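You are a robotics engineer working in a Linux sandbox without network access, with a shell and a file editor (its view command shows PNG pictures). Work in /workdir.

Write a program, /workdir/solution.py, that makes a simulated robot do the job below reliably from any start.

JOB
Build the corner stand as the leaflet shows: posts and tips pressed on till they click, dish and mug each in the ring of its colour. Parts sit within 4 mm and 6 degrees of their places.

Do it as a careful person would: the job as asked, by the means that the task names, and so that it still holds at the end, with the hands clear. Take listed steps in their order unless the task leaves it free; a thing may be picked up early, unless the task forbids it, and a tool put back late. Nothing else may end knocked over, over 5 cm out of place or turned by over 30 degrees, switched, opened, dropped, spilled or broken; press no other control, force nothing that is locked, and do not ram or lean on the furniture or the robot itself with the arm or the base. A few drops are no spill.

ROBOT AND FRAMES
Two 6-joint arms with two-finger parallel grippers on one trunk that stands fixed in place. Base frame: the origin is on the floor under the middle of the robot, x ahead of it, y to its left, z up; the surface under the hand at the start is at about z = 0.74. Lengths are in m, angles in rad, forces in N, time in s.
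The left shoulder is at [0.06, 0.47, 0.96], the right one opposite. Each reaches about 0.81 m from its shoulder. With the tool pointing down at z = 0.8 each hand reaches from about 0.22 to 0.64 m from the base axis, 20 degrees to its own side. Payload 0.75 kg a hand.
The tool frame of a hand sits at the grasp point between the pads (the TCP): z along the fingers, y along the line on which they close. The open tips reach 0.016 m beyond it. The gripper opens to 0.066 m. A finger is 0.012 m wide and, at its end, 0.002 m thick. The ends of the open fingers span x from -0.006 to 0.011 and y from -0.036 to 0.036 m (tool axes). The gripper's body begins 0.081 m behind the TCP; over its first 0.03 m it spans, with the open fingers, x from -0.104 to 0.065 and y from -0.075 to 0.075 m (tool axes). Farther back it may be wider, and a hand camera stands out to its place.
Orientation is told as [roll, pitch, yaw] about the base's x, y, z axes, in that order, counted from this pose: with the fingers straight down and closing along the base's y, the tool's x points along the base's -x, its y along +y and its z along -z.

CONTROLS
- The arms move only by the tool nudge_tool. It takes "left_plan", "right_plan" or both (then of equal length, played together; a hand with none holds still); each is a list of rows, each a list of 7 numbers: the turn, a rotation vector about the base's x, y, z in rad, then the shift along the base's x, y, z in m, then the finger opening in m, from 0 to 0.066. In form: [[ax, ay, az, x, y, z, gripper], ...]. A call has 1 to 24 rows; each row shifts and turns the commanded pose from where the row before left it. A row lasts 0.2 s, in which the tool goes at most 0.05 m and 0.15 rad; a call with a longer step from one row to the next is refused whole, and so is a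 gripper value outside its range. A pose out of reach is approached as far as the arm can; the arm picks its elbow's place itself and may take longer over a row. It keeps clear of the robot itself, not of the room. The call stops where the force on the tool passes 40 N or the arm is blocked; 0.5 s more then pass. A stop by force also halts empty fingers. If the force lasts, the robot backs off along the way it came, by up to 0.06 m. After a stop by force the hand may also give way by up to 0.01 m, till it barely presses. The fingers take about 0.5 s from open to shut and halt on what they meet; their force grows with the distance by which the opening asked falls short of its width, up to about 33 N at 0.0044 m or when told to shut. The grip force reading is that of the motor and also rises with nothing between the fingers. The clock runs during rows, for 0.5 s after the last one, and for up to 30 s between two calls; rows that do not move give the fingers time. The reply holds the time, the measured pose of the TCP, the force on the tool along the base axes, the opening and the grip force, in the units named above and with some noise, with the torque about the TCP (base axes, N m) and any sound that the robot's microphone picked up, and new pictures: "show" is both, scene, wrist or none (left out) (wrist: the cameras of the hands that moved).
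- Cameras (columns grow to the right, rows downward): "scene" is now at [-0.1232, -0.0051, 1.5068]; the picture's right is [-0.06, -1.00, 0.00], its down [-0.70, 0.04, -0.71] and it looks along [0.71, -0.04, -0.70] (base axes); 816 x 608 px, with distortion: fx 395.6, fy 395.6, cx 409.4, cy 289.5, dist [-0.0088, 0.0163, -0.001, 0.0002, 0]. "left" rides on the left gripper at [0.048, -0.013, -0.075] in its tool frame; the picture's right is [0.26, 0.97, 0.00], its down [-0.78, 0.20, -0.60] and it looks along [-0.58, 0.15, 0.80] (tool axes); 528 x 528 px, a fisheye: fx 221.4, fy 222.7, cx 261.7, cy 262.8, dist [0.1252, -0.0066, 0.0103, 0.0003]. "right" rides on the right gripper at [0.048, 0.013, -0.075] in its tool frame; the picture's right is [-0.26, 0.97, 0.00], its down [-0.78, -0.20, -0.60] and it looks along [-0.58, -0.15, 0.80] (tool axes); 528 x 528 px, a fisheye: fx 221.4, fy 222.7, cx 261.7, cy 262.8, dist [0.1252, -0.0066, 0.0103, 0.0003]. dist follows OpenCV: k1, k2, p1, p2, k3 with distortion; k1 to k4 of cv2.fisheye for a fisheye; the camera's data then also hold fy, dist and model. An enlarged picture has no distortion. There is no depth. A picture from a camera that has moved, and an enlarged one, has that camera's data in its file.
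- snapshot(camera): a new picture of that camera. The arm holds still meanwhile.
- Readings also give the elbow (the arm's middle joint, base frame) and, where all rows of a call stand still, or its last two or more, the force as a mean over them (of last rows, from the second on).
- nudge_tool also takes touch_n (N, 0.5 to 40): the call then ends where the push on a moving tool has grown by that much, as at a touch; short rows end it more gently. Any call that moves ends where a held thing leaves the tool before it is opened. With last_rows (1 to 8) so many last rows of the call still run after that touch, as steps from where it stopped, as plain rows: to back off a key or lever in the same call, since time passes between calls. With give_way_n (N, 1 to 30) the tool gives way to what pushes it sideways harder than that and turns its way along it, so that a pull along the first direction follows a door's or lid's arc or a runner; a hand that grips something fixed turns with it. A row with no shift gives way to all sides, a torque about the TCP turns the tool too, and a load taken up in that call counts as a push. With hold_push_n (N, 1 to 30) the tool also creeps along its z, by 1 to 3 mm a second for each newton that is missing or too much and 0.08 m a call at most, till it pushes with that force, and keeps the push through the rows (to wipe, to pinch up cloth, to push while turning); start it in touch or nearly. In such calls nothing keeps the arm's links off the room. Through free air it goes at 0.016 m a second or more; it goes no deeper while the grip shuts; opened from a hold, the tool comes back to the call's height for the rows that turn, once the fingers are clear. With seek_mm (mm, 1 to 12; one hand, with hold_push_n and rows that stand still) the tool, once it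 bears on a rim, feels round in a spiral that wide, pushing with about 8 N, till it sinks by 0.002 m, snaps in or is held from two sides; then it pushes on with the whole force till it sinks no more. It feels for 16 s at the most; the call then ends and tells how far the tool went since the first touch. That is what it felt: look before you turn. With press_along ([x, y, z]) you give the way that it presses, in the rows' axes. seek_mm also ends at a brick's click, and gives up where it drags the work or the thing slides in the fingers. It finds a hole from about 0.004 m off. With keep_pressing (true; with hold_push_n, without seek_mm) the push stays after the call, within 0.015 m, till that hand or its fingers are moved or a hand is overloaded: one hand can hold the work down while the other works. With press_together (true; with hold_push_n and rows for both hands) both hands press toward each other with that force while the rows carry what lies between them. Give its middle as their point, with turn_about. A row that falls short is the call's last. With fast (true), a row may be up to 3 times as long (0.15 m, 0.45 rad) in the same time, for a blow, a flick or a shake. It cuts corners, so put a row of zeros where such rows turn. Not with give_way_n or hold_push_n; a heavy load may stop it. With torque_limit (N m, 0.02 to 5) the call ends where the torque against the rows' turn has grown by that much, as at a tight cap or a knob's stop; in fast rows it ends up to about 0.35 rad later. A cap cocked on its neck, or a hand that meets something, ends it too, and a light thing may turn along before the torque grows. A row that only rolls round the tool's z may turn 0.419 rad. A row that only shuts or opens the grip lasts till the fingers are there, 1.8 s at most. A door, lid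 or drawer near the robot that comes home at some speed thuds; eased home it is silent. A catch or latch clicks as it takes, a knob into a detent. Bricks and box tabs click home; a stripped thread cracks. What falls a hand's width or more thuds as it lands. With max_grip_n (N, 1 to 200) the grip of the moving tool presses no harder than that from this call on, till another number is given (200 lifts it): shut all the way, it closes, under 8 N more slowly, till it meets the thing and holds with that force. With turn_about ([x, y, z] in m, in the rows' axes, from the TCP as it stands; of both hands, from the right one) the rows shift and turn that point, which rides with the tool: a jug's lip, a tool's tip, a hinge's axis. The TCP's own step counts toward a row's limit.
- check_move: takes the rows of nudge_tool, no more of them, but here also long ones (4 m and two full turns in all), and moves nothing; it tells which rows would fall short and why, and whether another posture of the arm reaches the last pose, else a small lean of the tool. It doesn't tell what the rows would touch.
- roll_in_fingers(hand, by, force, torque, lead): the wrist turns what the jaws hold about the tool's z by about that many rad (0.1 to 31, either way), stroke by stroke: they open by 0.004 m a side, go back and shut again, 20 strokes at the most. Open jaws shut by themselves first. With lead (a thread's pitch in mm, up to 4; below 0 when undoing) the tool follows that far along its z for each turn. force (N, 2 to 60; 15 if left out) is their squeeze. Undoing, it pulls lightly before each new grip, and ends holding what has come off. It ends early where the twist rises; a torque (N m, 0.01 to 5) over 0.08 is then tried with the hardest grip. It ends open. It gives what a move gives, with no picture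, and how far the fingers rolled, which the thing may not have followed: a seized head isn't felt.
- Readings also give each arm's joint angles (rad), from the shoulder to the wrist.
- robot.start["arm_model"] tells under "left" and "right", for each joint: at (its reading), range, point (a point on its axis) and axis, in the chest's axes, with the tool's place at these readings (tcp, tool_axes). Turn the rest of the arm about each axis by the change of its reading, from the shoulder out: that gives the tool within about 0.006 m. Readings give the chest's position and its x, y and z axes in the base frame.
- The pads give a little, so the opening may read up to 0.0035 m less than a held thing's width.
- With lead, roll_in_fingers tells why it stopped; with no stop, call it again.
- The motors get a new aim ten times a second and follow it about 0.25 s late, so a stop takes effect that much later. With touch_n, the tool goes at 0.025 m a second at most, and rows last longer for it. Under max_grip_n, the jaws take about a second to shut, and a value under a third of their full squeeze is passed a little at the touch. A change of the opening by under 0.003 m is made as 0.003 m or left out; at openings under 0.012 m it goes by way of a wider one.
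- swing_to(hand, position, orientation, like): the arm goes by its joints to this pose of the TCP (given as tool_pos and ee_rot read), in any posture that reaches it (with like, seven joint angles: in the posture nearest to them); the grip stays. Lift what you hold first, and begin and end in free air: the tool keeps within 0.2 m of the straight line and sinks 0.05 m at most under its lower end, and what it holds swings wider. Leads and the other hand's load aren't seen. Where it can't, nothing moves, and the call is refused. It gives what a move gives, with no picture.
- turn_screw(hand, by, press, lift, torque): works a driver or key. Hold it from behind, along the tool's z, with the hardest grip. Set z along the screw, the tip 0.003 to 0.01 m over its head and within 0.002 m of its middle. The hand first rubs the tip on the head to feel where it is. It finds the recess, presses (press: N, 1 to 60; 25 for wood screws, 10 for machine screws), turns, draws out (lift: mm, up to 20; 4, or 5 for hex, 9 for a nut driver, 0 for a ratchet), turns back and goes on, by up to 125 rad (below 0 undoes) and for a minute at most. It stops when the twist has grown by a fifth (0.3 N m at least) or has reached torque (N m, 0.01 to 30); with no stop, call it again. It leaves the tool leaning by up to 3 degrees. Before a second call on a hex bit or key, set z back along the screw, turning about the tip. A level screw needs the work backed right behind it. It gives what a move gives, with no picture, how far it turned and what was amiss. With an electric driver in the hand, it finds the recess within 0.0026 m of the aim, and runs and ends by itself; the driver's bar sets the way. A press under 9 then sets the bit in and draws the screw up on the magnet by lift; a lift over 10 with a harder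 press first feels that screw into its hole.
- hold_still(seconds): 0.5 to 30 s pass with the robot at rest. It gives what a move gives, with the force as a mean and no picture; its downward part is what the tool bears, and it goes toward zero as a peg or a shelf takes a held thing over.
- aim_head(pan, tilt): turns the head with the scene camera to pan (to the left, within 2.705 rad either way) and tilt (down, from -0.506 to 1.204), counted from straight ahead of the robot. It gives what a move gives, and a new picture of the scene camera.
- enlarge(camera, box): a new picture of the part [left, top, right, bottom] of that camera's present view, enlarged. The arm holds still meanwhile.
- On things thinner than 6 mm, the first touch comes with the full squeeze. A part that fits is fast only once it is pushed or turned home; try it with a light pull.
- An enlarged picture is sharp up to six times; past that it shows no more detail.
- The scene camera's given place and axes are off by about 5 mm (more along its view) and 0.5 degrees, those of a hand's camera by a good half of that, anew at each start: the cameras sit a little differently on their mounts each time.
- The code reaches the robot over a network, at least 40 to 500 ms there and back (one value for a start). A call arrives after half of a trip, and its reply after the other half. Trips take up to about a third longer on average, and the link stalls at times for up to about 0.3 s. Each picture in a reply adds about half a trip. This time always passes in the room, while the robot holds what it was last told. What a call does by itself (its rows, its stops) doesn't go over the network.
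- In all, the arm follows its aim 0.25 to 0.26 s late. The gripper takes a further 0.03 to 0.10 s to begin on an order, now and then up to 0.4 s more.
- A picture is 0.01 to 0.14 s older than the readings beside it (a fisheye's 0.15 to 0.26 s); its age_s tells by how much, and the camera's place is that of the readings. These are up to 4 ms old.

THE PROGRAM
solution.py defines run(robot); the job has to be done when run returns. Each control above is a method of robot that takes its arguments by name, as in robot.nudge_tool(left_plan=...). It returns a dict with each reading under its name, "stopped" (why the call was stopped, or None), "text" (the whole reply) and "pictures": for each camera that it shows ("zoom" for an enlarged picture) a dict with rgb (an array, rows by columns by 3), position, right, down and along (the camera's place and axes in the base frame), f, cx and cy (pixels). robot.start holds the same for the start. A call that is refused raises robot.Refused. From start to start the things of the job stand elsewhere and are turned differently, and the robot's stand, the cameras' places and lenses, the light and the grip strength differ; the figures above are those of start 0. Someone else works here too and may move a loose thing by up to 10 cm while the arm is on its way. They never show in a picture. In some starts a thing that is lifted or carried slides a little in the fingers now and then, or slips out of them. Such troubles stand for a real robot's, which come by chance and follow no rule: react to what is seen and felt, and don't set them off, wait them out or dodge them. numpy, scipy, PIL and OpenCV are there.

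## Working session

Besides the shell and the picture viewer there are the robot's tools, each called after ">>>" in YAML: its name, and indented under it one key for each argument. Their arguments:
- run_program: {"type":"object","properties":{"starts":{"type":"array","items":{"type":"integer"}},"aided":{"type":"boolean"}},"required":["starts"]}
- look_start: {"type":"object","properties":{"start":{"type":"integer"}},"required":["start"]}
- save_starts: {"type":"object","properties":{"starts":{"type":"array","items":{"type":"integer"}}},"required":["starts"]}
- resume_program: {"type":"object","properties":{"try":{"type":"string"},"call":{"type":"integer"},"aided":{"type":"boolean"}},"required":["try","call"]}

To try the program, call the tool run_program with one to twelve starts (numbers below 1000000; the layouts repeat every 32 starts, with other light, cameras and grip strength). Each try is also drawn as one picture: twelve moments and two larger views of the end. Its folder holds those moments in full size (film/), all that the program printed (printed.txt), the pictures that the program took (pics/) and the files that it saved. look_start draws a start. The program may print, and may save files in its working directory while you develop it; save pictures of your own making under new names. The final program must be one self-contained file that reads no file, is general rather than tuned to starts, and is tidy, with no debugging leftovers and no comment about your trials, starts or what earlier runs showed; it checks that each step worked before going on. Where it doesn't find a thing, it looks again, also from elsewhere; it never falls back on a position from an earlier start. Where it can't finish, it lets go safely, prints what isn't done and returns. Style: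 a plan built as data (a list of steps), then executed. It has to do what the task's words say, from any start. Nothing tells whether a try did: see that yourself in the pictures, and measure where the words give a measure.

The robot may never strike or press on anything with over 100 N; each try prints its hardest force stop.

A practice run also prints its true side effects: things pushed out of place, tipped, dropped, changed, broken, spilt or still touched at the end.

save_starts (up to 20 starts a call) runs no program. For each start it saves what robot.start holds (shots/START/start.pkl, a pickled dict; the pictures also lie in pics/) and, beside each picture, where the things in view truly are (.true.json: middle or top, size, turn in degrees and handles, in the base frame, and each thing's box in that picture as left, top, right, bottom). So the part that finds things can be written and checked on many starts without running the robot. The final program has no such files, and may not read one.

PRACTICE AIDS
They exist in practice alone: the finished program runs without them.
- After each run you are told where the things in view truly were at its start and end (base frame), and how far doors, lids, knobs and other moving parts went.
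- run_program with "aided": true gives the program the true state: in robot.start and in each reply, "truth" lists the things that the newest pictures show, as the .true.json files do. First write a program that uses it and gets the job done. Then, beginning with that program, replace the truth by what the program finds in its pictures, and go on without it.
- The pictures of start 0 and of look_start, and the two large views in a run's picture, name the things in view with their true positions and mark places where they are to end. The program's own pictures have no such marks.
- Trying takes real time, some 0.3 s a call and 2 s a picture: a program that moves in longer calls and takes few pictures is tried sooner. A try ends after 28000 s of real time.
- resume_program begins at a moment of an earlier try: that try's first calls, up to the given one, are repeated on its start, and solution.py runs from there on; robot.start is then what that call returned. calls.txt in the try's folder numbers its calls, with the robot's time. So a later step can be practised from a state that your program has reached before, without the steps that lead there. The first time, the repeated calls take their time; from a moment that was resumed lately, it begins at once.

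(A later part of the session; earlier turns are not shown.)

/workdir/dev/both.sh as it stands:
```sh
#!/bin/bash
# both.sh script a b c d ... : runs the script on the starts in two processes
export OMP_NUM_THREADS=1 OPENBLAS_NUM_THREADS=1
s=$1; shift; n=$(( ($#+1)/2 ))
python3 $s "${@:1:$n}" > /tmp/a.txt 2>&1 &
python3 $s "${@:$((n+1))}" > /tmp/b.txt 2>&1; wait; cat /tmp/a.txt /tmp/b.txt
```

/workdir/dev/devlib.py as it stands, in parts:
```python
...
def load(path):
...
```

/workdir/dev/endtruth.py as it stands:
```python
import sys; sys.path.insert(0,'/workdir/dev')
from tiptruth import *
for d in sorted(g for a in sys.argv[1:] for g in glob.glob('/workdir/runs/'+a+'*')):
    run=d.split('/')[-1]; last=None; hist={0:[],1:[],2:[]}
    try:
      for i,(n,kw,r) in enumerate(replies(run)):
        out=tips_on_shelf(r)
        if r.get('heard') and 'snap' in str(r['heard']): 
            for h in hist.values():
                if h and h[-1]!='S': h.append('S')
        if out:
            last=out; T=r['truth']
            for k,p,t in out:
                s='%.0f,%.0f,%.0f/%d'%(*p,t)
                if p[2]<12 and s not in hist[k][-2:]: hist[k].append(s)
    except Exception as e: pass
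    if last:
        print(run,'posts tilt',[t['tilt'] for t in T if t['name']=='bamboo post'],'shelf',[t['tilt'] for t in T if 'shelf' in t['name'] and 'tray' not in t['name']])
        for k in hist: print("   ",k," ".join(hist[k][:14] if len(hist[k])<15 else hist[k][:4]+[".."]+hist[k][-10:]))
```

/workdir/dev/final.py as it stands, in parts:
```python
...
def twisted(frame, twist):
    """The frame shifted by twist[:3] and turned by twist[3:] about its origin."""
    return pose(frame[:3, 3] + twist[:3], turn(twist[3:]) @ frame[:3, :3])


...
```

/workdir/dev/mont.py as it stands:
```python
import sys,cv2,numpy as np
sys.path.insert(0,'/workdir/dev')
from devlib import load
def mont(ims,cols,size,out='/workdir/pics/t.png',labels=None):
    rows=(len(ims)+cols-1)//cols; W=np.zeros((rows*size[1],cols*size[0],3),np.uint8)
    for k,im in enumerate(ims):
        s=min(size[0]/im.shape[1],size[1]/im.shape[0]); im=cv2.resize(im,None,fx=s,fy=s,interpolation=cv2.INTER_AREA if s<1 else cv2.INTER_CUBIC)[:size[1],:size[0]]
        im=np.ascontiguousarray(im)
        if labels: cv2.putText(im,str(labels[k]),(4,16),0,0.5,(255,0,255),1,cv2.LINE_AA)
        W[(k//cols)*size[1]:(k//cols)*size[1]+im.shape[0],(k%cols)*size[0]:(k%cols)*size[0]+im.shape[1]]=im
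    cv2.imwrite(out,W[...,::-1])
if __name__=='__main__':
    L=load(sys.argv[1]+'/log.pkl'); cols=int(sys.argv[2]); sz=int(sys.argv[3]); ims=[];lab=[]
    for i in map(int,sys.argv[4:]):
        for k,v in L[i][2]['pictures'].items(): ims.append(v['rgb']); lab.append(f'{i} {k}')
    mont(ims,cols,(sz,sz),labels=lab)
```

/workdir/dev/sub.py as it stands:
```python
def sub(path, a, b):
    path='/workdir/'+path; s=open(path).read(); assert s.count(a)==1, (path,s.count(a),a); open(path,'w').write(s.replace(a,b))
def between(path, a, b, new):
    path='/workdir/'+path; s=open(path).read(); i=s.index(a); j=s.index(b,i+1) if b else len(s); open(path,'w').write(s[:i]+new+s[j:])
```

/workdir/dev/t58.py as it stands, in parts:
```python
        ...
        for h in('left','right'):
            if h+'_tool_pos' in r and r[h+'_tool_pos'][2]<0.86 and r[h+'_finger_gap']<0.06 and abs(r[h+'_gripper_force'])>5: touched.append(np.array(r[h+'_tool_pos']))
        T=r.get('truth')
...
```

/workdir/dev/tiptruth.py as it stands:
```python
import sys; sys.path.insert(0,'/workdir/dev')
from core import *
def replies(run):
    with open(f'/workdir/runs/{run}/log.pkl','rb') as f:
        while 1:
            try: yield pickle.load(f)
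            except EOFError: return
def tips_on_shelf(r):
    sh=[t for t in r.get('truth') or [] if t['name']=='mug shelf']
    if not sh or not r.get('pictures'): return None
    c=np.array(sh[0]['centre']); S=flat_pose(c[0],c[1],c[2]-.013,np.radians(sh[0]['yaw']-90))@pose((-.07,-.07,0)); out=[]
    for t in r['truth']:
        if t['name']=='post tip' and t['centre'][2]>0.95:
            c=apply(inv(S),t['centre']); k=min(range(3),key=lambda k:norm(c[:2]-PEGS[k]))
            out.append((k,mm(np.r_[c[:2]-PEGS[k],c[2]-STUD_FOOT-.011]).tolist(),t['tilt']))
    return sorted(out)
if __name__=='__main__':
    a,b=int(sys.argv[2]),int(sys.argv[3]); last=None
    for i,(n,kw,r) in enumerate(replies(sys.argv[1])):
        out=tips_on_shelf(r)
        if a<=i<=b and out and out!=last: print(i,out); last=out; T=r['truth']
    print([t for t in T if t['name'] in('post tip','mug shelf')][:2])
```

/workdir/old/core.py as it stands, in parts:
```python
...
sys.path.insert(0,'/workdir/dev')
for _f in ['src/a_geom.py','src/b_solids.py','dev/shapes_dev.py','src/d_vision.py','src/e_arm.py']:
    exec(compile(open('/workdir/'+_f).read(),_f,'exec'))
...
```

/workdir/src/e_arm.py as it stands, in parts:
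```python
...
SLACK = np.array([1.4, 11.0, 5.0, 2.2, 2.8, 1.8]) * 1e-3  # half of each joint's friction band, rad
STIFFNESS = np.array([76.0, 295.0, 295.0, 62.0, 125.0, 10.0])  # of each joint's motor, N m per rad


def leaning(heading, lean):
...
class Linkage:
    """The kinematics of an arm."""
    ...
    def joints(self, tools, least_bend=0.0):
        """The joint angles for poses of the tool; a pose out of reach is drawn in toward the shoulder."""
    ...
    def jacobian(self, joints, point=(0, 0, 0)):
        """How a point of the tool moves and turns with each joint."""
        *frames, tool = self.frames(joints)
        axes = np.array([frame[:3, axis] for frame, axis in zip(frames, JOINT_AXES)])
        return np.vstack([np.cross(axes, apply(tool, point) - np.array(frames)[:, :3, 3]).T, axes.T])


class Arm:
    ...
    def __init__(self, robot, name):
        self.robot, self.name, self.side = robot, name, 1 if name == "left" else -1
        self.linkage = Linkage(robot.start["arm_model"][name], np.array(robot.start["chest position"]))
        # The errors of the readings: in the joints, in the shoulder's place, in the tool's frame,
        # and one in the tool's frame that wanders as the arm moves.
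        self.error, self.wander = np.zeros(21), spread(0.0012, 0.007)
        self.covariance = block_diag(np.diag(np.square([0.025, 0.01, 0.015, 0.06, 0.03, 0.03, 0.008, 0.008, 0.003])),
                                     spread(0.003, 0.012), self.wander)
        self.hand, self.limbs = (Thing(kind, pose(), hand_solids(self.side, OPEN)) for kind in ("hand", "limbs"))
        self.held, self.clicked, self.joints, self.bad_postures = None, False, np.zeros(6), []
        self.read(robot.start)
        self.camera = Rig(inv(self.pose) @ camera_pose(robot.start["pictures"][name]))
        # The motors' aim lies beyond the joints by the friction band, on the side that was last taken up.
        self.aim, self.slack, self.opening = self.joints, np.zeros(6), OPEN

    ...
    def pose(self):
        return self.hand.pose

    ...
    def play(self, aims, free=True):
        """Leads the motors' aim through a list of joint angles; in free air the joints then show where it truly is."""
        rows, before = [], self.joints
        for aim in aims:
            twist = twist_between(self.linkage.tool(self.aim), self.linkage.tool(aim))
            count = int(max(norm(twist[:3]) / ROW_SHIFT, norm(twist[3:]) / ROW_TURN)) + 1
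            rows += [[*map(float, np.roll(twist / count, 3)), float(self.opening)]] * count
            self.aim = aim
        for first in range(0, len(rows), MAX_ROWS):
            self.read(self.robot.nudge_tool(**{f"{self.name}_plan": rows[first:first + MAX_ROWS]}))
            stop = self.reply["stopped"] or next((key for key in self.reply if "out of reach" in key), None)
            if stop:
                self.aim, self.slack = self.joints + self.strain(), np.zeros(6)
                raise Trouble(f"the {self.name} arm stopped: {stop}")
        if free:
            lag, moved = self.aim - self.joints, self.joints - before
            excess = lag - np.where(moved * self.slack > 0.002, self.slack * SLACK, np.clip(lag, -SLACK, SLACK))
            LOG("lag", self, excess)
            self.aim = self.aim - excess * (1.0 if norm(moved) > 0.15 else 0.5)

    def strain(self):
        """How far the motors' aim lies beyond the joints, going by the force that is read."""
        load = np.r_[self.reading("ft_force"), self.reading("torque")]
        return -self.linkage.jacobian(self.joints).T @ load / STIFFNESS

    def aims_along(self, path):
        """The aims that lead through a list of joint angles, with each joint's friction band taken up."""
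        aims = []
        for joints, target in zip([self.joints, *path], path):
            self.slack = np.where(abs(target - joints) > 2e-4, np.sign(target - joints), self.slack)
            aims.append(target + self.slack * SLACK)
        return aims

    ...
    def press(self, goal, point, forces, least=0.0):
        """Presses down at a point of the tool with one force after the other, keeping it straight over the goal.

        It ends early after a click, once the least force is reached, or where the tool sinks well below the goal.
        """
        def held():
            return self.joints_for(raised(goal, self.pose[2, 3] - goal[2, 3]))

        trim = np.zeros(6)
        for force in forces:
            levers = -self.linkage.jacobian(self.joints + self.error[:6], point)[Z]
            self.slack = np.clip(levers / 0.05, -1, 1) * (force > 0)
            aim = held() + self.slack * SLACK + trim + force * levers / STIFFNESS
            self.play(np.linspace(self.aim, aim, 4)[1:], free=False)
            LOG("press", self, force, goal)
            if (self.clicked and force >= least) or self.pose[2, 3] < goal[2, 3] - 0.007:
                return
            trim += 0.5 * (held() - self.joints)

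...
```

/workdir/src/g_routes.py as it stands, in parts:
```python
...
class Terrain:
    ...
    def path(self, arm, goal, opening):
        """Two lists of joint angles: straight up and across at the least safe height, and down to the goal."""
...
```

```bash
cd /workdir; grep -h "LAG" runs/040*/dev.log > /tmp/l40.txt; cat > /tmp/q.py <<'EOF'
import sys,re; sys.path.insert(0,'/workdir/dev')
from core import *
st=pickle.load(open('/workdir/shots/0/start.pkl','rb')); L=Linkage(st['arm_model']['left'],np.array(st['chest position']))
Z_=[]
for l in open('/tmp/l40.txt'):
    a=re.findall(r'\[([^\]]*)\]',l); e=np.array([float(x) for x in a[0].split()]); q=np.array([float(x) for x in a[2].split()]); Z_.append((L.jacobian(q)@e)[:3])
print(len(Z_),np.percentile(Z_,[0,1,10,50,90,99,100],axis=0).round(1))
EOF
python3 /tmp/q.py; V=-v python3 dev/t54.py 047_start2030 | cut -c1-200 | head -60
```

```text
626 [[-10.3 -13.5 -19. ]
 [ -8.9  -9.5 -16.6]
 [ -3.   -3.9 -11.8]
 [  1.1   0.2  -0.7]
 [  5.7   4.6  13.5]
 [  9.6   8.3  20.7]
 [ 16.6  11.9  25.1]]
047_start2030 left 35 offset [-0.1  2.   5.2 17.4 -3.7 -4.1] | raw sd [ 8.8 10.  22.  13.1 20.1 17.9] | fit mean [ 1.3 -7.2 -4.4 -0.5 -3.8 -0. ] sd [3.3 8.5 6.5 4.9 5.2 5.5] cart sd [1.2 1.4 5.5]
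    [ 0.3 -1.9  1.8 -0.   1.4  0. ] [  1.5   1.2   5.4  -1.6 -10.3  -2.1] [ 1.2  0.5 -1.6]
    [-0.5 -1.4  1.4  0.   1.3 -0. ] [-2.9 -9.1 -8.8  5.3 -2.8 -4.9] [ 1.5 -1.   6.6]
    [-0.5 -1.3  1.7 -0.   1.   0. ] [-0.8 -2.6 -8.6  0.3 -0.5 -7.6] [ 2.4 -1.7  3.7]
    [-0.9 -0.9  1.1 -0.1  1.2 -0. ] [  1.1  -7.8 -17.   -0.3   9.1   3.6] [ 2.2 -2.   9.3]
    [ 0.3 -1.9  2.  -0.1  1.2 -0. ] [ 5.8  6.9 -2.3 -5.2 -5.9  8.2] [ 2.   1.2 -0.5]
    [-0.3 -1.2  1.4 -0.7  1.1  1.1] [ -4.7 -15.   -3.7   5.6  -7.8  -2.7] [ 0.  -1.1  8.4]
    [ 0.3 -1.9  2.  -0.   1.2 -0. ] [  0.5   5.3   3.1   4.8 -11.2 -10.2] [ 1.5  1.6 -1.8]
    [-0.5 -1.   1.  -0.6  1.1  1. ] [ -2.3 -16.7  -4.8   1.1   0.3   5.5] [-1.2 -0.6 10.8]
    [-0.5 -0.9  1.2 -0.7  0.9  1.2] [ -4.5 -14.8  -1.5   5.   -7.   -7. ] [ 0.1 -1.6  8.6]
    [-0.3 -1.4  1.7 -0.7  1.1  1.2] [ -3.1 -11.   -4.3   0.8  -6.7   3.9] [ 0.7 -1.   6. ]
    [-0.4 -1.4  1.8 -0.8  0.9  1.4] [ -1.6 -12.8   2.7   7.2  -9.2  -3.6] [0.5 0.9 3.6]
    [ 0.3 -1.9  2.  -0.   1.2 -0. ] [-1.1  4.   0.9  5.7 -4.  -8.3] [ 0.6  1.  -1.1]
    [-0.8 -1.3  2.  -0.1  0.8  0.2] [ 4.4 -6.1 -1.6  0.6 -5.   1.7] [ 2.7 -0.5  2.3]
    [-0.9 -0.7  0.8 -0.1  1.4  0.3] [ -1.9 -10.7 -19.4   6.8   3.8  -1.1] [ 2.9 -2.9 11.5]
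    [ 0.3 -1.9  1.9 -0.   1.2 -0.1] [ 3.6  5.6  3.2 -1.8 -9.  -1. ] [ 1.4  1.1 -2. ]
    [-1.  -0.6  0.5 -0.   0.9 -0. ] [  0.6 -14.4 -15.4  -1.4   3.8   1.3] [ 0.3 -0.1 16.3]
    [-0.8 -0.9  1.1  0.7  0.9 -1.1] [  2.5 -21.2  -2.2   5.1  -2.5  -6. ] [ 1.1  1.7 14. ]
    [ 0.4 -1.9  1.9 -0.1  1.2 -0. ] [ 5.8  7.4 -3.8 -0.7 -0.2  4. ] [ 1.   1.8 -0.5]
    [-0.5 -0.9  0.9 -0.6  1.2  0.9] [ -2.4 -13.5  -5.1   2.1  -6.8   3.4] [-0.1 -0.8  9.7]
    [ 0.3 -2.   1.9 -0.   1.3 -0. ] [ 5.6  6.6 -4.2 -1.4 -2.8 -0.2] [1.6 1.7 0.1]
    [-0.3 -1.1  1.1  0.   1.4 -0.5] [  0.2 -14.6  -1.7  -3.7  -5.3  -1.5] [ 0.  -0.7  7.6]
    [-0.3 -1.   1.6  0.1  0.8 -0.5] [ 3.2 -5.4 -9.3 -8.1  0.7  2.8] [ 3.5 -0.9  5.2]
    [-0.8 -0.8  0.7  0.1  1.5 -0.7] [  1.7 -13.5 -10.   -0.2  -2.5   0.8] [ 1.4 -0.2 10.7]
    [-1.2 -0.6  0.5  0.7  1.1 -1.1] [  1.  -13.8 -12.5   1.5  -1.8  -2.7] [ 0.8  0.  14.3]
    [-1.2 -0.4  0.7  0.9  0.8 -1.5] [  1.7 -10.3 -18.6  -1.2   1.6   0.4] [ 3.  -4.1 13.7]
    [-0.9 -1.   1.1  0.8  0.8 -1.2] [  5.6 -20.9  -5.   -7.9  -9.1   4.7] [ 1.2  1.  14. ]
    [-0.4 -0.8  0.8 -1.2  1.3 -0.2] [  4.8 -14.1  -4.3 -13.7   3.8   5.9] [-1.7  2.3 11.8]
    [-0.3 -0.8  1.  -1.3  1.2  0.1] [  3.2 -10.9  -3.3  -8.1   3.3   9.1] [0.4 1.1 8.7]
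    [-0.8 -1.4  1.6 -0.1  0.5  0. ] [ -1.6 -11.8  -3.5   0.5 -10.9  -1.8] [-0.3 -0.5  9.2]
    [ 0.4 -1.9  2.  -0.1  1.2  0. ] [ 3.9 -6.9  3.7 -1.5 -8.1  0.9] [-0.   0.8  0.9]
    [-0.3 -1.9  1.9 -0.8  0.9  1. ] [  1.5 -10.8   5.9  -9.8  -5.6  14.6] [-1.4  0.4  2.7]
    [ 0.4 -1.9  1.7 -0.1  1.5  0. ] [-1.2  6.4  0.4  1.1 -8.2 -6.9] [ 2.5  0.8 -1.2]
    [ 0.3 -1.9  2.  -0.1  1.2 -0. ] [ 7.5 -1.6 -1.7 -2.8 -5.5  4. ] [0.8 1.8 1.4]
    [-1.1 -0.7  0.9  1.1  1.8 -0.2] [  1.3  -9.8 -10.    2.9   2.5  -9.1] [0.6 0.6 7.7]
    [ 0.3 -1.9  1.9 -0.1  1.2 -0. ] [  6.9   5.    2.8  -4.7 -12.7   1.7] [ 1.9  1.7 -1.4]
047_start2030 right 37 offset [  2.5   2.6   7.8 -12.2 -16.1  -3.4] | raw sd [ 6.2 22.4 31.6 18.3 19.7 20.3] | fit mean [  0.5 -13.2 -10.8   0.   -1.6   0. ] sd [ 2.8 12.2 14.4  5.1  8.5  6.3] cart sd
    [ 0.5 -1.4  1.4  0.   1.3  0. ] [  4.7  -4.7 -23.1   4.1   6.2  -0.5] [1.7 4.1 9.3]
    [ 0.5 -1.3  1.7 -0.   1.   0. ] [ -1.9  -1.8 -21.1  11.    4.3 -13. ] [4.5 4.  7.1]
    [ 0.9 -0.9  1.1  0.   1.2 -0.1] [  1.4  -5.2 -29.5   1.5   9.1  -7.5] [ 2.9  5.4 12. ]
    [ 0.3 -1.   1.5  0.9  1.1 -1.8] [  2.4 -10.3 -22.7   0.6   8.    4.9] [ 4.   2.9 12. ]
    [ 0.9 -0.4  0.4  0.1  0.8 -0.2] [  0.6   9.9 -69.4   2.3  30.   -0.1] [ 2.   4.  19.3]
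    [ 0.8 -1.   1.3 -0.5  0.9  0.9] [ -2.4 -16.8 -16.7   1.3   1.3 -10.3] [ 3.9  2.2 14.6]
    [ 0.8 -0.6  0.8 -0.1  0.8  0.1] [  0.5  -5.8 -34.1   5.3   9.1  -9.5] [ 4.2  5.9 16.1]
    [ 1.  -0.5  0.5 -0.   1.   0. ] [ -0.6 -10.4 -23.    6.5   7.5  -6.8] [ 0.8  2.7 15.6]
    [ 1.  -0.5  0.7 -0.   0.8  0.1] [ -1.4 -16.2 -19.3  -2.8  -0.2   3.8] [ 3.9  4.  18.8]
    [-0.3 -2.   1.9  0.   1.3 -0.1] [ 2.8  8.1 -8.2 -0.9 -7.1  4.7] [ 3.6 -0.6  1.4]
    [ 0.7 -0.7  1.1 -0.5  0.7  0.9] [  2.6 -11.8  -9.1  -9.8  -2.3  12. ] [ 3.3  3.5 11. ]
    [ 0.9 -0.6  0.6  0.2  1.1 -0.4] [  1.1 -13.5 -17.9   3.3  -0.4  -7.8] [ 1.   3.1 16.1]
    [-0.3 -1.9  1.9  0.   1.3 -0.1] [ 4.7  1.4 -3.8 -1.9 -6.5  3.4] [2.2 0.2 1.4]
    [ 0.5 -0.8  1.   0.9  1.  -1.4] [ -0.5 -12.3 -13.1   7.7   1.6  -9.8] [ 0.6  1.  13.3]
    [-0.3 -1.9  1.9  0.   1.3 -0.1] [-0.8 -1.1 -4.  -2.8 -5.2  1.8] [ 1.4 -1.2  2. ]
    [ 0.8 -0.9  0.9 -0.5  1.9  2. ] [  1.5 -12.6 -12.8  -3.8   4.1   1.4] [0.2 0.5 9. ]
    [ 0.8 -0.8  1.2 -0.5  1.6  2.2] [  1.5 -15.1  -4.1  -1.5  -3.    7.4] [1.2 1.9 7.3]
    [ 0.7 -0.8  0.8 -0.5  2.2  2.3] [ -1.3 -20.7  -5.6  -2.9  -1.    4.4] [ 0.3 -1.1  9.5]
    [ 0.7 -0.8  1.1 -0.4  1.8  2.5] [ -3.6 -12.6  -9.4  -4.9   0.3  -0.5] [ 3.4 -0.2  7.2]
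    [ 1.  -0.6  0.7 -0.1  0.9  0.1] [  0.9 -47.5 -11.   -0.2  -7.2  -1.3] [ 0.1  1.4 37.7]
    [-0.3 -1.9  1.9  0.   1.3 -0.1] [ 1.7 -3.  -4.8 -2.  -2.   5.5] [ 0.9 -0.3  2.6]
    [-0.3 -1.9  1.5  0.   1.7 -0.1] [  6.9   2.6 -11.5  -5.1  -1.1  10.8] [1.8 0.1 3.3]
    [-0.3 -1.9  2.   0.   1.2 -0.1] [ -3.2 -14.2  -4.8   4.7  -1.   -9.7] [0.  0.  5.4]
```

```bash
cd /workdir; cat > dev/t59.py <<'EOF'
"""gravity sag model"""
import sys; sys.path.insert(0,'/workdir/dev')
from tiptruth import *
from scipy.optimize import least_squares
np.set_printoptions(suppress=True,precision=1,linewidth=170)
def P(r,h): return pose(r[h+'_tool_pos'],Rotation.from_euler('xyz',r[h+'_ee_rot']).as_matrix())@FINGERS_DOWN
for run in sys.argv[1:]:
    R=[(n,kw,{k:v for k,v in r.items() if k not in('pictures','truth')}) for n,kw,r in replies(run)]; start=R[0][2]
    for h in('left','right'):
        L=Linkage(start['arm_model'][h],np.array(start['chest position'])); T=P(start,h); D=[]; q0=L.joints(T); qs=[q0]
        for n,kw,r in R:
            if n=='nudge_tool' and h+'_plan' in kw:
                if r['stopped'] or any('out of' in k for k in r): break
                for row in kw[h+'_plan']: T=twisted(T,np.roll(row[:6],3)); qs.append(L.joints(T))
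                q=L.joints(P(r,h))
                if norm(q-q0)>0.3 and len(kw[h+'_plan'])<24 and q[2]>0.55: D.append((T,q,np.sign(qs[-1]-qs[max(len(qs)-4,0)])))
                q0=q
        Ts=np.array([d[0] for d in D]); Q=np.array([d[1] for d in D]); S=np.array([d[2] for d in D]); G=np.array([L.jacobian(q)[Z]/STIFFNESS for q in Q])
        def res(p,w): return L.joints(pose(p[:3])@Ts@twisted(pose(),np.r_[0,0,0,p[3:6]]))-Q-S*SLACK-G*w
        def cart(e): return np.array([L.jacobian(q)@x for q,x in zip(Q,e)])*[1,1,1,.2,.2,.2]
        f=least_squares(lambda p:cart(res(p,p[6])).ravel(),np.zeros(7),loss='soft_l1',f_scale=.003); e=res(f.x,f.x[6])
        g=least_squares(lambda p:cart(res(p,8)).ravel(),np.zeros(6),loss='soft_l1',f_scale=.003)
        print(run,h,len(D),'offset',f.x[:6]*1e3,'W %.1f'%f.x[6],'sd',e.std(0)*1e3,'cart sd',cart(e).std(0)[:3]*1e3,'W8',cart(res(g.x,8)).std(0)[:3]*1e3,flush=True)
EOF
bash dev/both.sh dev/t59.py $(ls runs | grep ^047)
```

```text
047_start1019 left 27 offset [  3.1  -1.2   7.8  15.3 -15.1  -1.6] W 8.5 sd [3.3 6.3 7.9 6.3 5.1 6.3] cart sd [1.5 1.4 2.7] W8 [1.6 1.3 2.8]
047_start1019 right 35 offset [  1.7   0.2  10.  -15.9 -27.2  -0.8] W 10.0 sd [3.2 9.  8.8 8.  6.7 8. ] cart sd [1.2 1.2 3.8] W8 [1.2 1.  4.4]
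047_start2019 left 25 offset [  1.3  -1.    4.5  12.9 -13.9  -1.4] W 7.8 sd [1.8 6.5 6.7 5.  3.6 5.5] cart sd [1.  1.3 2.3] W8 [1.1 1.3 2.3]
047_start2019 right 30 offset [  1.3   0.4  10.4 -15.1 -23.7   1.9] W 8.6 sd [2.9 7.6 5.1 4.1 4.9 5.6] cart sd [0.9 1.1 2.6] W8 [0.9 1.1 2.7]
047_start2030 left 33 offset [  0.5   1.   10.1  19.4 -17.3  -2.6] W 8.6 sd [2.6 5.  5.4 6.2 4.4 6.6] cart sd [1.  1.  2.3] W8 [1.  1.  2.3]
047_start2030 right 30 offset [  2.8   2.3  10.  -11.1 -25.2  -2.7] W 9.6 sd [3.4 8.8 9.8 6.7 7.5 8.3] cart sd [1.5 1.4 4.1] W8 [1.4 1.3 4.4]
047_start2042 left 32 offset [  1.2  -2.1   8.3  15.5 -17.3   2.8] W 8.1 sd [3.6 7.5 7.4 6.5 5.4 5.7] cart sd [1.3 1.  2.4] W8 [1.3 1.  2.4]
047_start2042 right 31 offset [  1.1   0.6   7.5  -9.9 -25.9   1.7] W 7.9 sd [2.7 4.5 6.8 6.4 6.2 7. ] cart sd [1.  1.5 1.9] W8 [1.  1.5 1.9]
047_start2043 left 28 offset [  1.9  -1.7   8.9  11.8 -20.4  -1.9] W 8.0 sd [4.  5.5 8.6 5.9 4.3 7. ] cart sd [1.3 1.5 3. ] W8 [1.3 1.5 3. ]
047_start2043 right 27 offset [  2.1   0.2   9.6 -13.  -22.7  -0.7] W 9.4 sd [4.3 6.5 5.8 8.6 4.4 8.9] cart sd [0.9 1.1 2.3] W8 [0.9 1.1 2.6]
047_start2046 left 45 offset [ -0.2  -2.5   7.6  15.4 -14.9  -2.6] W 8.1 sd [3.5 4.9 7.5 6.6 6.6 6. ] cart sd [1.3 1.4 2.8] W8 [1.3 1.4 2.8]
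047_start2046 right 42 offset [  2.3  -0.3   8.6  11.1 -21.5   0.2] W 8.7 sd [2.6 7.3 6.3 5.5 4.7 5. ] cart sd [0.8 1.  4.2] W8 [0.8 1.  4.3]
047_start2050 left 30 offset [  0.8  -1.7  12.2  20.5 -18.1  -0.3] W 8.2 sd [3.1 6.  5.2 5.8 5.  5.6] cart sd [0.8 1.1 2. ] W8 [0.8 1.  2. ]
047_start2050 right 33 offset [  1.   -0.6   6.9  -8.7 -18.7   0.7] W 8.2 sd [2.6 4.8 5.5 5.4 4.3 4.5] cart sd [1.  1.1 2.2] W8 [1.  1.1 2.2]
047_start2078 left 70 offset [  2.   -1.3   7.2  11.1 -17.8   1.9] W 8.9 sd [3.5 6.3 7.4 6.  5.7 5.6] cart sd [1.2 1.1 2.4] W8 [1.2 1.1 2.5]
047_start2078 right 76 offset [  0.5   2.1   4.3 -14.5 -11.5   0.5] W 7.6 sd [5.  6.3 5.4 4.7 4.1 6.5] cart sd [1.  1.4 2.5] W8 [1.  1.3 2.5]
```

```bash
cd /workdir; cat > /tmp/e2.py <<'EOF'
import sys; sys.path.insert(0,'/workdir/dev')
from sub import *
A='src/e_arm.py'; G='src/g_routes.py'; J='src/h_job.py'
sub(A,"""  # of each joint's motor, N m per rad
""","""  # of each joint's motor, N m per rad
OWN_WEIGHT = 8.5  # an arm sags by itself as it would under this many newtons at the TCP
""")
sub(A,"""        # The motors' aim lies beyond the joints by the friction band, on the side that was last taken up.""",
"""        # The motors' aim lies beyond the joints by the sag, and by the friction band on the side last taken up.""")
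sub(A,"self.aim, self.slack = self.joints + self.strain(), np.zeros(6)","self.aim, self.slack = self.joints + self.sag(self.joints) + self.strain(), np.zeros(6)")
sub(A,"lag, moved = self.aim - self.joints, self.joints - before","lag, moved = self.aim - self.joints - self.sag(self.joints), self.joints - before")
sub(A,"aims.append(target + self.slack * SLACK)","aims.append(target + self.sag(target) + self.slack * SLACK)")
sub(A,"aim = held() + self.slack * SLACK + trim + force * levers / STIFFNESS","aim = held() + self.slack * SLACK + trim + (force - OWN_WEIGHT) * levers / STIFFNESS")
sub(A,"""    def strain(self):""","""    def sag(self, joints):
        return OWN_WEIGHT * self.linkage.jacobian(joints)[Z] / STIFFNESS

    def strain(self):""")
EOF
python3 /tmp/e2.py; sed -n '/^8[2-9][0-9] \|^9[0-6][0-9] /p' runs/047_start2046/dev.log | grep -v LAG | cut -c1-190; python3 dev/tiptruth.py 047_start2046 822 967
```

```text
822 2591   look#106 q [0.8  0.65] hand [ 0.2  0.5 -0.6 -0.   0.1  0. ]  part [-0.1  0.6  0. ] err [ 1.9 -0.5  0. ] tilt 0
822 2591   down [ 0.1  0.1  0.  -0.2  0.5 -0.3]
822 2592 ROUTE tip on the x left cost 1.7 lean 0.50 w20 [0.351 0.3   0.745] [-0.31 -0.81  1.72 -0.4   1.06 -0.64]
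826 2604 ways [0.84 0.83 0.38 0.41 0.45 0.51 0.42 0.31 0.28 0.42 0.42 0.45 0.39 0.33 0.48]
826 2604   look#107 q [0.87 0.82] hand [-1.   0.4 -0.4  0.   0.2 -0.1]  part [-0.4 -0.4  0. ] err [ 0.9  0.5 -0. ] tilt 0
829 2609 ways [0.81 0.8  0.36 0.41 0.4  0.38 0.41 0.37 0.37 0.39 0.3  0.35 0.31 0.33 0.58]
829 2609   look#108 q [0.79 0.81] hand [-0.6  0.6 -1.1 -0.   0.  -0.2]  part [0.5 1.  0. ] err [ 1.2  1.8 -0. ] tilt 0
831 2613   grasp miss [-0.1 -0.2  0.5  0.1 -0.4 -0.1]
833 2618  deliver seat [0.534 0.084 0.964] gap 18.0 [-0.75 -0.8   0.85  0.23  1.07  2.61]
842 2684   look#109 q [0.71 1.  ] hand [ 0.4 -0.1  0.6 -0.1  0.2  0.1] 
846 2699   look#110 q [0.84 0.92] hand [ 0.7 -0.2 -0.3 -0.  -0.1 -0. ]  inhand [-0.3 -0.3  0.5  0.8  0.2  0.5] err [ 0.7 -0.4  0.5] tilt 2
851 2723   look#111 q [0.87 0.91] hand [-0.1 -0.2 -0.3 -0.   0.  -0.1]  inhand [-0.1 -0.2  0.2  0.5  0.1  0.3] err [ 1.3 -0.8 -0.1] tilt 1
856 2746   look#112 q [0.82 0.79] hand [ 0.1 -0.1 -0.2 -0.  -0.   0. ]  inhand [-0.1 -0.  -0.1  0.1 -0.1  0.1] err [ 0.8 -0.7 -0.1] tilt 1
857 2758   hover [-0.4 -0.2 13.7 -0.2  0.3  0.1]
859 2769   press 1.5 [ 0.1  0.2 -0.6 -0.1 -0.1  0. ] F [ 1.9 -3.   6.2]
860 2773   press 3.0 [-0.9  0.6 -0.2 -0.3  0.3  0.2] F [ 2.1 -1.7  4.7]
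861 2778   press 5.5 [-1.   0.6 -0.2 -0.1  0.1  0.1] F [ 0.1 -0.6  3.6]
862 2782   press 8.0 [-0.9  0.5 -0.4 -0.1 -0.  -0. ] F [1.  0.  7.2]
866 2793   look#113 q [0.89 0.68] hand [-0.2 -0.3  0.1  0.1  0.1 -0. ]  inhand [ 0.1  0.2  0.1 -0.4  0.6 -0.2] err [ 0.6 -0.5  0.3] tilt 2
867 2805   press 10.5 [-3.   1.3 -2.1  0.   0.5  0.1] F [-2.7  1.4  9. ]
868 2811   press 10.5 [-2.   0.8 -2.2 -0.1  0.5  0. ] F [-4.7  4.  10. ]
872 2820 ways [0.63 0.34 0.4  0.27]
872 2822   look#114 q [0.89 0.64] hand [-0.1  0.2 -0.1 -0.   0.  -0. ]  inhand [ 4.1 -0.1  1.1  0.7 16.8 -0.6] err [ 0.5 -0.4  0.4] tilt 16
872 2822   down [  0.2   0.    4.8  -5.7 -15.3   1.1]
873 2835   press 0 [-0.3 -0.2 -0.1 -0.   0.1  0. ] F [ 0.9 -2.3  1.6]
878 2852  PUSH tip left cost 1.1 lean 1.18 [-0.97 -0.75  1.08  1.32  1.05 -0.26]
884 2865   look#115 q [0.72 0.56] hand [ 0.8 -0.  -1.6  0.1 -0.  -0.3]  part [ 0.8 -0.1 -3. ] err [ 4.2 -0.4 -2. ] tilt 16
888 2875   press 6 [ 0.4  0.8  1.5  0.  -0.3  0.1] F [ 2.  -3.4  9.8]
889 2879   press 8.0 [ 0.4  0.4  3.4  0.2 -0.3 -0.1] F [ 1.6 -2.5 12.3]
890 2884   press 12.0 [-1.1 -0.1  2.5  0.2  0.  -0.2] F [ 0.3 -2.6 14.6]
891 2888   press 16.0 [-1.5  0.1  1.5  0.   0.2 -0. ] F [ 0.1  0.5 18.7]
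892 2892   press 20.0 [-1.4  0.3  1.4 -0.1  0.1 -0. ] F [-0.3  0.9 24. ]
893 2896   press 24.0 [-1.2  0.4  1.4 -0.2  0.2  0. ] F [-4.3  4.6 24.8]
894 2900   press 28.0 [-1.   0.4  1.4 -0.2  0.2  0. ] F [-1.8  2.7 29.6]
895 2904   press 32.0 [ 0.1  1.1  1.3 -0.4  0.2  0.2] F [ 0.4 -0.5 33.9]
896 2908   press 36.0 [ 0.1  1.   1.2 -0.3  0.2  0.2] F [ 1.2 -1.7 38.6]
897 2913   press 0 [ 0.1 -0.3  0.3  0.1 -0.1 -0.1] F [ 1.8 -1.9  1.1]
901 2921   look#116 q [0.66 0.39] hand [ 0.4  0.  -0.7  0.  -0.1 -0.2]  part [ 0.8 -0.4 -3.4] err [ 4.5 -1.5 -3.5] tilt 17
905 2931   press 6 [ 0.   0.6  0.9  0.2 -0.3 -0.2] F [ 0.7 -0.4  9.2]
906 2935   press 8.0 [-0.1  0.7  0.8  0.4 -0.2 -0.2] F [ 1.5  0.1 10.7]
907 2939   press 12.0 [-0.1  0.6  0.8  0.2 -0.1 -0.2] F [ 1.4 -0.8 15.9]
908 2942   press 16.0 [-0.2  0.6  0.8 -0.2  0.1 -0. ] F [ 0.2  1.3 17.8]
909 2946   press 20.0 [-0.2  1.   0.8 -0.2  0.1  0.1] F [ 1.9 -0.7 21. ]
910 2950   press 24.0 [-0.2  1.   0.7 -0.2  0.1  0.1] F [ 2.9 -2.  26.5]
911 2954   press 28.0 [-0.   1.   0.6 -0.2  0.1  0.1] F [ 2.4 -0.8 30.3]
912 2957   press 32.0 [-0.   1.   0.6 -0.1  0.2  0.1] F [ 0.5  2.4 31.1]
913 2961   press 36.0 [-0.   1.   0.5 -0.4  0.1  0.3] F [ 2.4 -0.4 37.8]
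914 2966   press 0 [ 0.1 -0.3  0.3  0.1 -0.1 -0.1] F [ 1.2 -1.3  0.3]
918 2973   look#117 q [0.68 0.55] hand [ 0.2 -0.1 -0.2  0.1 -0.1 -0.1]  part [-0.1  0.4  1.2] err [ 3.2 -1.1 -2.5] tilt 14
922 2982   press 6 [-0.3  0.2  0.9  0.2 -0.   0.1] F [ 0.7 -0.2  8.2]
923 2987   press 8.0 [-0.2  0.1  0.8  0.1 -0.1  0.1] F [ 0.3 -0.2 12.2]
924 2991   press 12.0 [-0.3  0.   0.8  0.1 -0.   0. ] F [ 1.6 -2.2 15.7]
925 2995   press 16.0 [-0.2  0.3  0.8 -0.2 -0.  -0.1] F [ 2.  -1.3 17.2]
926 2998   press 20.0 [-0.3  0.3  0.8 -0.1  0.1 -0.1] F [ 2.4 -1.3 21.7]
927 3002   press 24.0 [-0.3  0.4  0.8 -0.2  0.1 -0. ] F [ 2.9  0.1 23.3]
928 3006   press 28.0 [-0.3  0.4  0.7 -0.2  0.1 -0. ] F [ 4.  -2.3 29.4]
929 3010   press 32.0 [-0.3  0.5  0.7 -0.1  0.1 -0. ] F [ 3.9 -1.5 32.5]
930 3014   press 36.0 [-0.5  0.6  0.7 -0.1  0.2  0.1] F [ 3.1  0.  33.9]
931 3018   press 0 [-0.2 -0.4  0.2 -0.2 -0.   0. ] F [ 1.6 -1.9 -0.6]
935 3025   look#118 q [0.73 0.54] hand [ 0.1  0.1 -0.7 -0.  -0.2 -0.1]  part [-1.1  0.6  0.1] err [ 3.1 -1.4 -2.3] tilt 13
935 3025 PRINT Trouble: the tip did not click
946 3045 follow base (0.01,) 0.69962394 0.8142461 [ 0.0016 -0.0006  0.     -0.     -0.     -0.003 ]
946 3047  PUSH tip right cost 2.0 lean 1.18 [ 0.93 -0.54  0.7  -0.79  0.36 -0.68]
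952 3064   look#119 q [0.85 0.78] hand [ 1.5  0.2 -0.4 -0.1  0.6 -0.2]  part [-1.9  0.1  2.5] err [ 1.9 -0.5  0.1] tilt 13
955 3074   press 6 [-0.3 -0.8  0.7  0.1 -0.5 -0.2] F [2.4 3.8 7.3]
956 3078    heard snap
956 3078   press 8.0 [-0.5 -1.8  2.9 -0.1 -0.1 -0.1] F [ 0.3 -0.4 10.4]
957 3082   press 12.0 [ 0.2 -3.1  2.4  0.2  0.  -0.6] F [ 2.1  1.8 11.9]
958 3087   press 16.0 [ 1.5 -3.9  1.4  0.1  0.3 -0.5] F [ 0.6 -0.2 15.4]
959 3091   press 20.0 [ 1.9 -3.7  1.3  0.   0.3 -0.4] F [-0.5 -4.6 18.7]
960 3096   press 24.0 [ 2.1 -3.7  1.3  0.3  0.2 -0.4] F [ 2.7  1.6 22.1]
961 3100   press 28.0 [ 2.3 -3.8  1.2 -0.1  0.1 -0.2] F [ 0.8 -2.1 26.1]
962 3104   press 32.0 [ 2.1 -4.   1.2 -0.1  0.2 -0.5] F [-0.3 -3.1 29.8]
963 3108   press 0 [-0.6  0.3 -0.  -0.  -0.3  0. ] F [3.9 3.5 0.6]
967 3116   look#120 q [0.82 0.74] hand [-0.  -0.  -0.9  0.   0.3  0. ]  part [-0.1  0.1  0.5] err [ 0.7 -1.5  0.5] tilt 0
967 3116   down [-0.1 -0.2  0.5  0.4  0.3 -1.9]
967 3116 ROUTE tip on the x left cost 2.4 lean 0.57 w20 [ 0.413 -0.11   0.755] [-1.14 -0.3   0.71  0.51  0.75  2.12]
822 [(0, [-0.3, -1.2, 0.0], 0)]
842 [(0, [-0.3, -1.2, 0.0], 0), (1, [0.5, -4.0, 43.0], 2)]
849 [(0, [-0.3, -1.2, 0.0], 0), (1, [1.1, 0.1, 22.0], 1)]
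851 [(0, [-0.3, -1.2, 0.0], 0), (1, [1.2, -0.9, 22.0], 1)]
854 [(0, [-0.3, -1.2, 0.0], 0), (1, [0.2, -1.0, 15.0], 1)]
864 [(0, [-0.4, -0.2, 0.0], 0), (1, [-0.8, -1.1, 6.0], 2)]
870 [(0, [-0.4, -0.2, -1.0], 0), (1, [2.3, -1.8, 3.0], 16)]
883 [(0, [0.6, -0.1, 0.0], 0), (1, [2.2, -0.8, 4.0], 16)]
900 [(0, [0.6, -0.1, 0.0], 0), (1, [2.3, -1.8, 2.0], 17)]
917 [(0, [0.6, -0.1, 0.0], 0), (1, [2.3, -1.8, 2.0], 14)]
934 [(0, [0.7, -1.1, 0.0], 0), (1, [2.3, -1.8, 2.0], 13)]
966 [(0, [-0.4, -0.2, 0.0], 0), (1, [-0.8, -1.1, 0.0], 0)]
[{'name': 'mug shelf', 'centre': [0.483, 0.147, 0.96], 'size': [0.14, 0.14, 0.026], 'yaw': -96.0, 'tilt': 0, 'foot_top_z': [0.947, 0.973]}, {'name': 'post tip', 'centre': [0.545, 0.197, 0.975], 'size': [0.02, 0.02, 0.022], 'yaw': 148.0, 'tilt': 0, 'foot_top_z': [0.964, 0.986]}]
```

```bash
cd /workdir; python3 dev/endtruth.py 038 | cut -c1-150; python3 dev/endtruth.py 040_start202 | cut -c1-150;  python3 dev/endtruth.py 040_start2047 | cut -c1-150; grep -h "press 10.5\|press 13" runs/047_start2030/dev.log | tail -12
```

```text
038_start12 posts tilt [0, 0, 0, 0] shelf [0, 0]
    0 -0,-1,4/4 1,-0,4/4 S -0,-0,0/0 .. S -0,-0,0/0 -0,-1,0/0 -0,-0,2/1 -0,-0,1/1 -0,-0,0/0 S 1,-0,1/0 -0,-0,1/0 -0,-0,0/0
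    1 0,1,2/3 0,-0,2/4 S 0,-0,0/0 -1,-1,0/0 1,-1,0/0 0,-0,0/0 0,-0,0/1 -1,-1,0/0 S 0,-0,0/0 -1,-0,0/0
    2 5,-1,9/4 2,0,8/2 -2,-1,5/5 -1,-0,5/4 S -1,-0,0/0 0,-1,0/0
038_start13 posts tilt [0, 0, 0, 0] shelf [0, 0]
    0 1,-1,6/3 1,0,6/3 2,1,4/15 1,2,5/15 .. 1,-1,1/7 1,-1,1/6 1,-1,1/5 -0,-0,1/4 S 1,0,1/4 S -0,1,0/4 -0,-0,0/4 -0,-0,1/3
    1 -0,-2,6/7 1,-2,5/2 2,-1,5/6 S 1,-0,0/1 1,-0,0/0 -0,0,0/0 S 0,-1,0/0 -1,-1,0/0
    2 -1,0,4/5 S -2,0,1/1 -1,0,1/5 -0,-0,0/0
038_start17 posts tilt [0, 0, 0, 0, 0] shelf [0, 0]
    0 0,0,6/3 2,0,4/12 4,-1,4/12 2,-0,5/12 .. 1,-1,1/6 S 0,0,1/5 0,0,1/4 -1,-0,1/4 1,-1,1/4 S -1,-0,1/4 0,0,1/4 -0,-1,1/3
    1 2,1,11/1 1,0,5/3 1,-1,5/3 S 1,0,0/0 0,0,1/0 0,0,0/0 0,-1,0/0 S 0,0,0/0 0,-1,0/0
    2 -1,0,6/2 -2,-0,5/2 -1,0,5/1 -1,-1,5/4 -1,-1,4/4 0,-0,5/4 S -1,0,0/0 -1,-1,0/0
038_start2 posts tilt [0, 0, 0, 0] shelf [0, 0]
    0 1,-0,6/2 1,-0,5/6 1,-0,5/7 S .. 1,-0,1/5 -0,-0,0/0 1,-0,0/0 S -0,-0,0/0 -0,-0,1/1 1,-0,0/0 S 1,-1,0/0 -0,-0,1/0
    1 1,-0,5/7 S 0,-1,0/0 0,-0,0/1 0,-0,0/0 S 0,-1,0/0 -1,-1,0/0
    2 -0,-1,5/1 -0,0,5/1 S -0,-1,0/0 -0,0,0/0
038_start20 posts tilt [0, 0, 0, 0, 0] shelf [0, 0]
    0 -1,0,5/3 -0,1,5/3 S -0,1,0/0 .. -0,1,0/0 0,-0,0/0 S -1,-0,1/0 -1,-0,0/0 1,-0,0/0 S -0,-1,0/0 1,-0,1/0 1,1,0/0
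    1 1,1,6/2 3,-1,4/13 3,0,5/12 2,-1,2/12 S 1,-1,1/3 -0,-1,1/2 0,-0,1/2 S -0,-1,1/2 1,-1,1/2 0,-0,1/2
    2 -0,0,5/1 -1,-0,5/1 0,1,5/1 S -0,1,0/0 -0,-0,0/0
038_start22 posts tilt [0, 0, 0, 0] shelf [0, 0]
    0 1,-0,2/8 1,-0,2/9 2,-1,2/9 1,-0,3/9 S -0,-0,0/0 S -0,1,1/0 -0,-0,1/0 1,1,1/0 1,1,0/0 S -0,-0,0/0
    1 -1,-0,5/2 S 0,-0,0/0 S -1,-1,0/0
    2 -0,0,6/3 -0,0,5/1 -0,1,5/1 S -0,0,0/0
038_start7 posts tilt [0, 0, 0, 0, 0, 0] shelf [0, 0]
    0 -0,0,3/6 1,0,3/6 S -0,0,0/0 1,-1,0/0 S -0,0,0/0 -0,0,1/0 -0,-1,0/0 S 1,-0,0/0 -0,-1,0/0
    1 1,-2,2/7 S 1,-1,2/9 -0,-0,0/0 -1,-2,0/0 S -0,-0,0/0 -1,-2,0/0
    2 -1,1,4/3 -1,0,4/3 S -0,0,0/0
038_start9 posts tilt [0, 0, 0, 0] shelf [0, 0]
    0 0,-0,4/1 0,-0,5/1 S -1,-0,0/0 0,-0,1/0 S 0,-0,0/0 -1,-0,0/0 S 0,-0,1/0 -1,-0,0/0
    1 0,0,5/3 -1,-0,5/3 S 0,0,0/0 0,-1,0/0 S 0,0,0/0 0,-1,0/0
    2 -0,1,7/6 -0,1,6/6 -0,1,5/7 S -0,0,0/0
040_start2022 posts tilt [0, 0, 0, 0] shelf [0, 0]
    0 3,-0,4/13 2,-1,4/13 S 0,1,1/7 0,-0,0/0 -1,0,0/0 S 0,1,0/0 -1,0,0/0 S
    1 1,-1,4/8 1,-1,4/7 S -0,-0,0/0 1,0,0/0 S -0,-0,0/0
    2 -1,-0,6/2 -2,0,5/2 -1,-0,5/1 S -1,-0,0/0
040_start2027 posts tilt [0, 0, 0, 0, 0] shelf [0, 0]
    0 1,-0,2/5 S 0,1,1/6 -0,-0,0/0 0,1,1/0 -1,1,0/0 S 0,1,0/0 S -1,0,0/0 -0,-0,2/1 0,1,2/1 -1,0,0/0
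    1 0,-0,7/1 0,-0,5/1 0,1,5/1 S 0,1,0/0 S 0,-0,0/0 0,-0,0/1 1,-1,0/1 0,-0,0/0
    2 -2,-0,6/5 -2,-0,4/4 S -2,-0,0/0 -1,-0,0/1
040_start2047 posts tilt [0, 0, 0, 0, 0] shelf [0, 0]
    0 -1,0,4/2 0,1,4/2 -0,-0,4/1 S 0,1,0/0 S -0,-0,0/0 0,1,1/0 S 0,-0,0/0
    1 -0,-0,5/4 0,-1,5/4 S -1,-1,0/0 -0,-0,0/0 0,-1,0/0 S -0,-0,0/0
    2 -2,1,4/5 -1,-0,4/5 S -0,0,0/0
110  519   press 13.0 [-0.3 -0.5 -4.3 -0.  -0.1  0.1] F [-1.4 -1.3 13.6]
160  656   press 10.5 [ 0.1  0.4 -0.3  0.   0.1  0.2] F [-1.1 -0.7 12.6]
161  658   press 13.0 [ 0.2 -0.  -1.2  0.   0.2 -0.3] F [ 1.5  1.7 13.5]
415 1376   press 10.5 [-0.2 -0.5 -0.7 -0.2  0.1 -0. ] F [ 0.  -0.9 10.1]
416 1379   press 13.0 [-0.3 -0.5 -1.7 -0.2  0.1 -0. ] F [ 0.8  1.3 13.2]
468 1543   press 10.5 [-0.7 -1.1 -1.3 -0.2  0.1 -0. ] F [-0.9 -1.  12.6]
566 1846   press 10.5 [-1.1  0.6 -1.   0.   0.2  0.2] F [ 0.5 -0.4 10.7]
567 1850   press 10.5 [-0.9  0.5 -1.1 -0.   0.2  0.1] F [-1.   0.5 13.4]
646 2146   press 10.5 [-1.5 -2.  -1.4  0.  -0.1 -0. ] F [ 3.1  2.6 11.7]
647 2151   press 10.5 [-1.7 -2.2 -1.4 -0.1 -0.1  0. ] F [-0.1  0.7  9.6]
652 2170   press 13.0 [-1.4 -2.4 -1.3 -0.   0.1 -0.1] F [ 1.3  1.3 13.8]
653 2174   press 13.0 [-1.4 -2.5 -1.4 -0.   0.1 -0. ] F [ 0.2 -0.8 13.2]
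```

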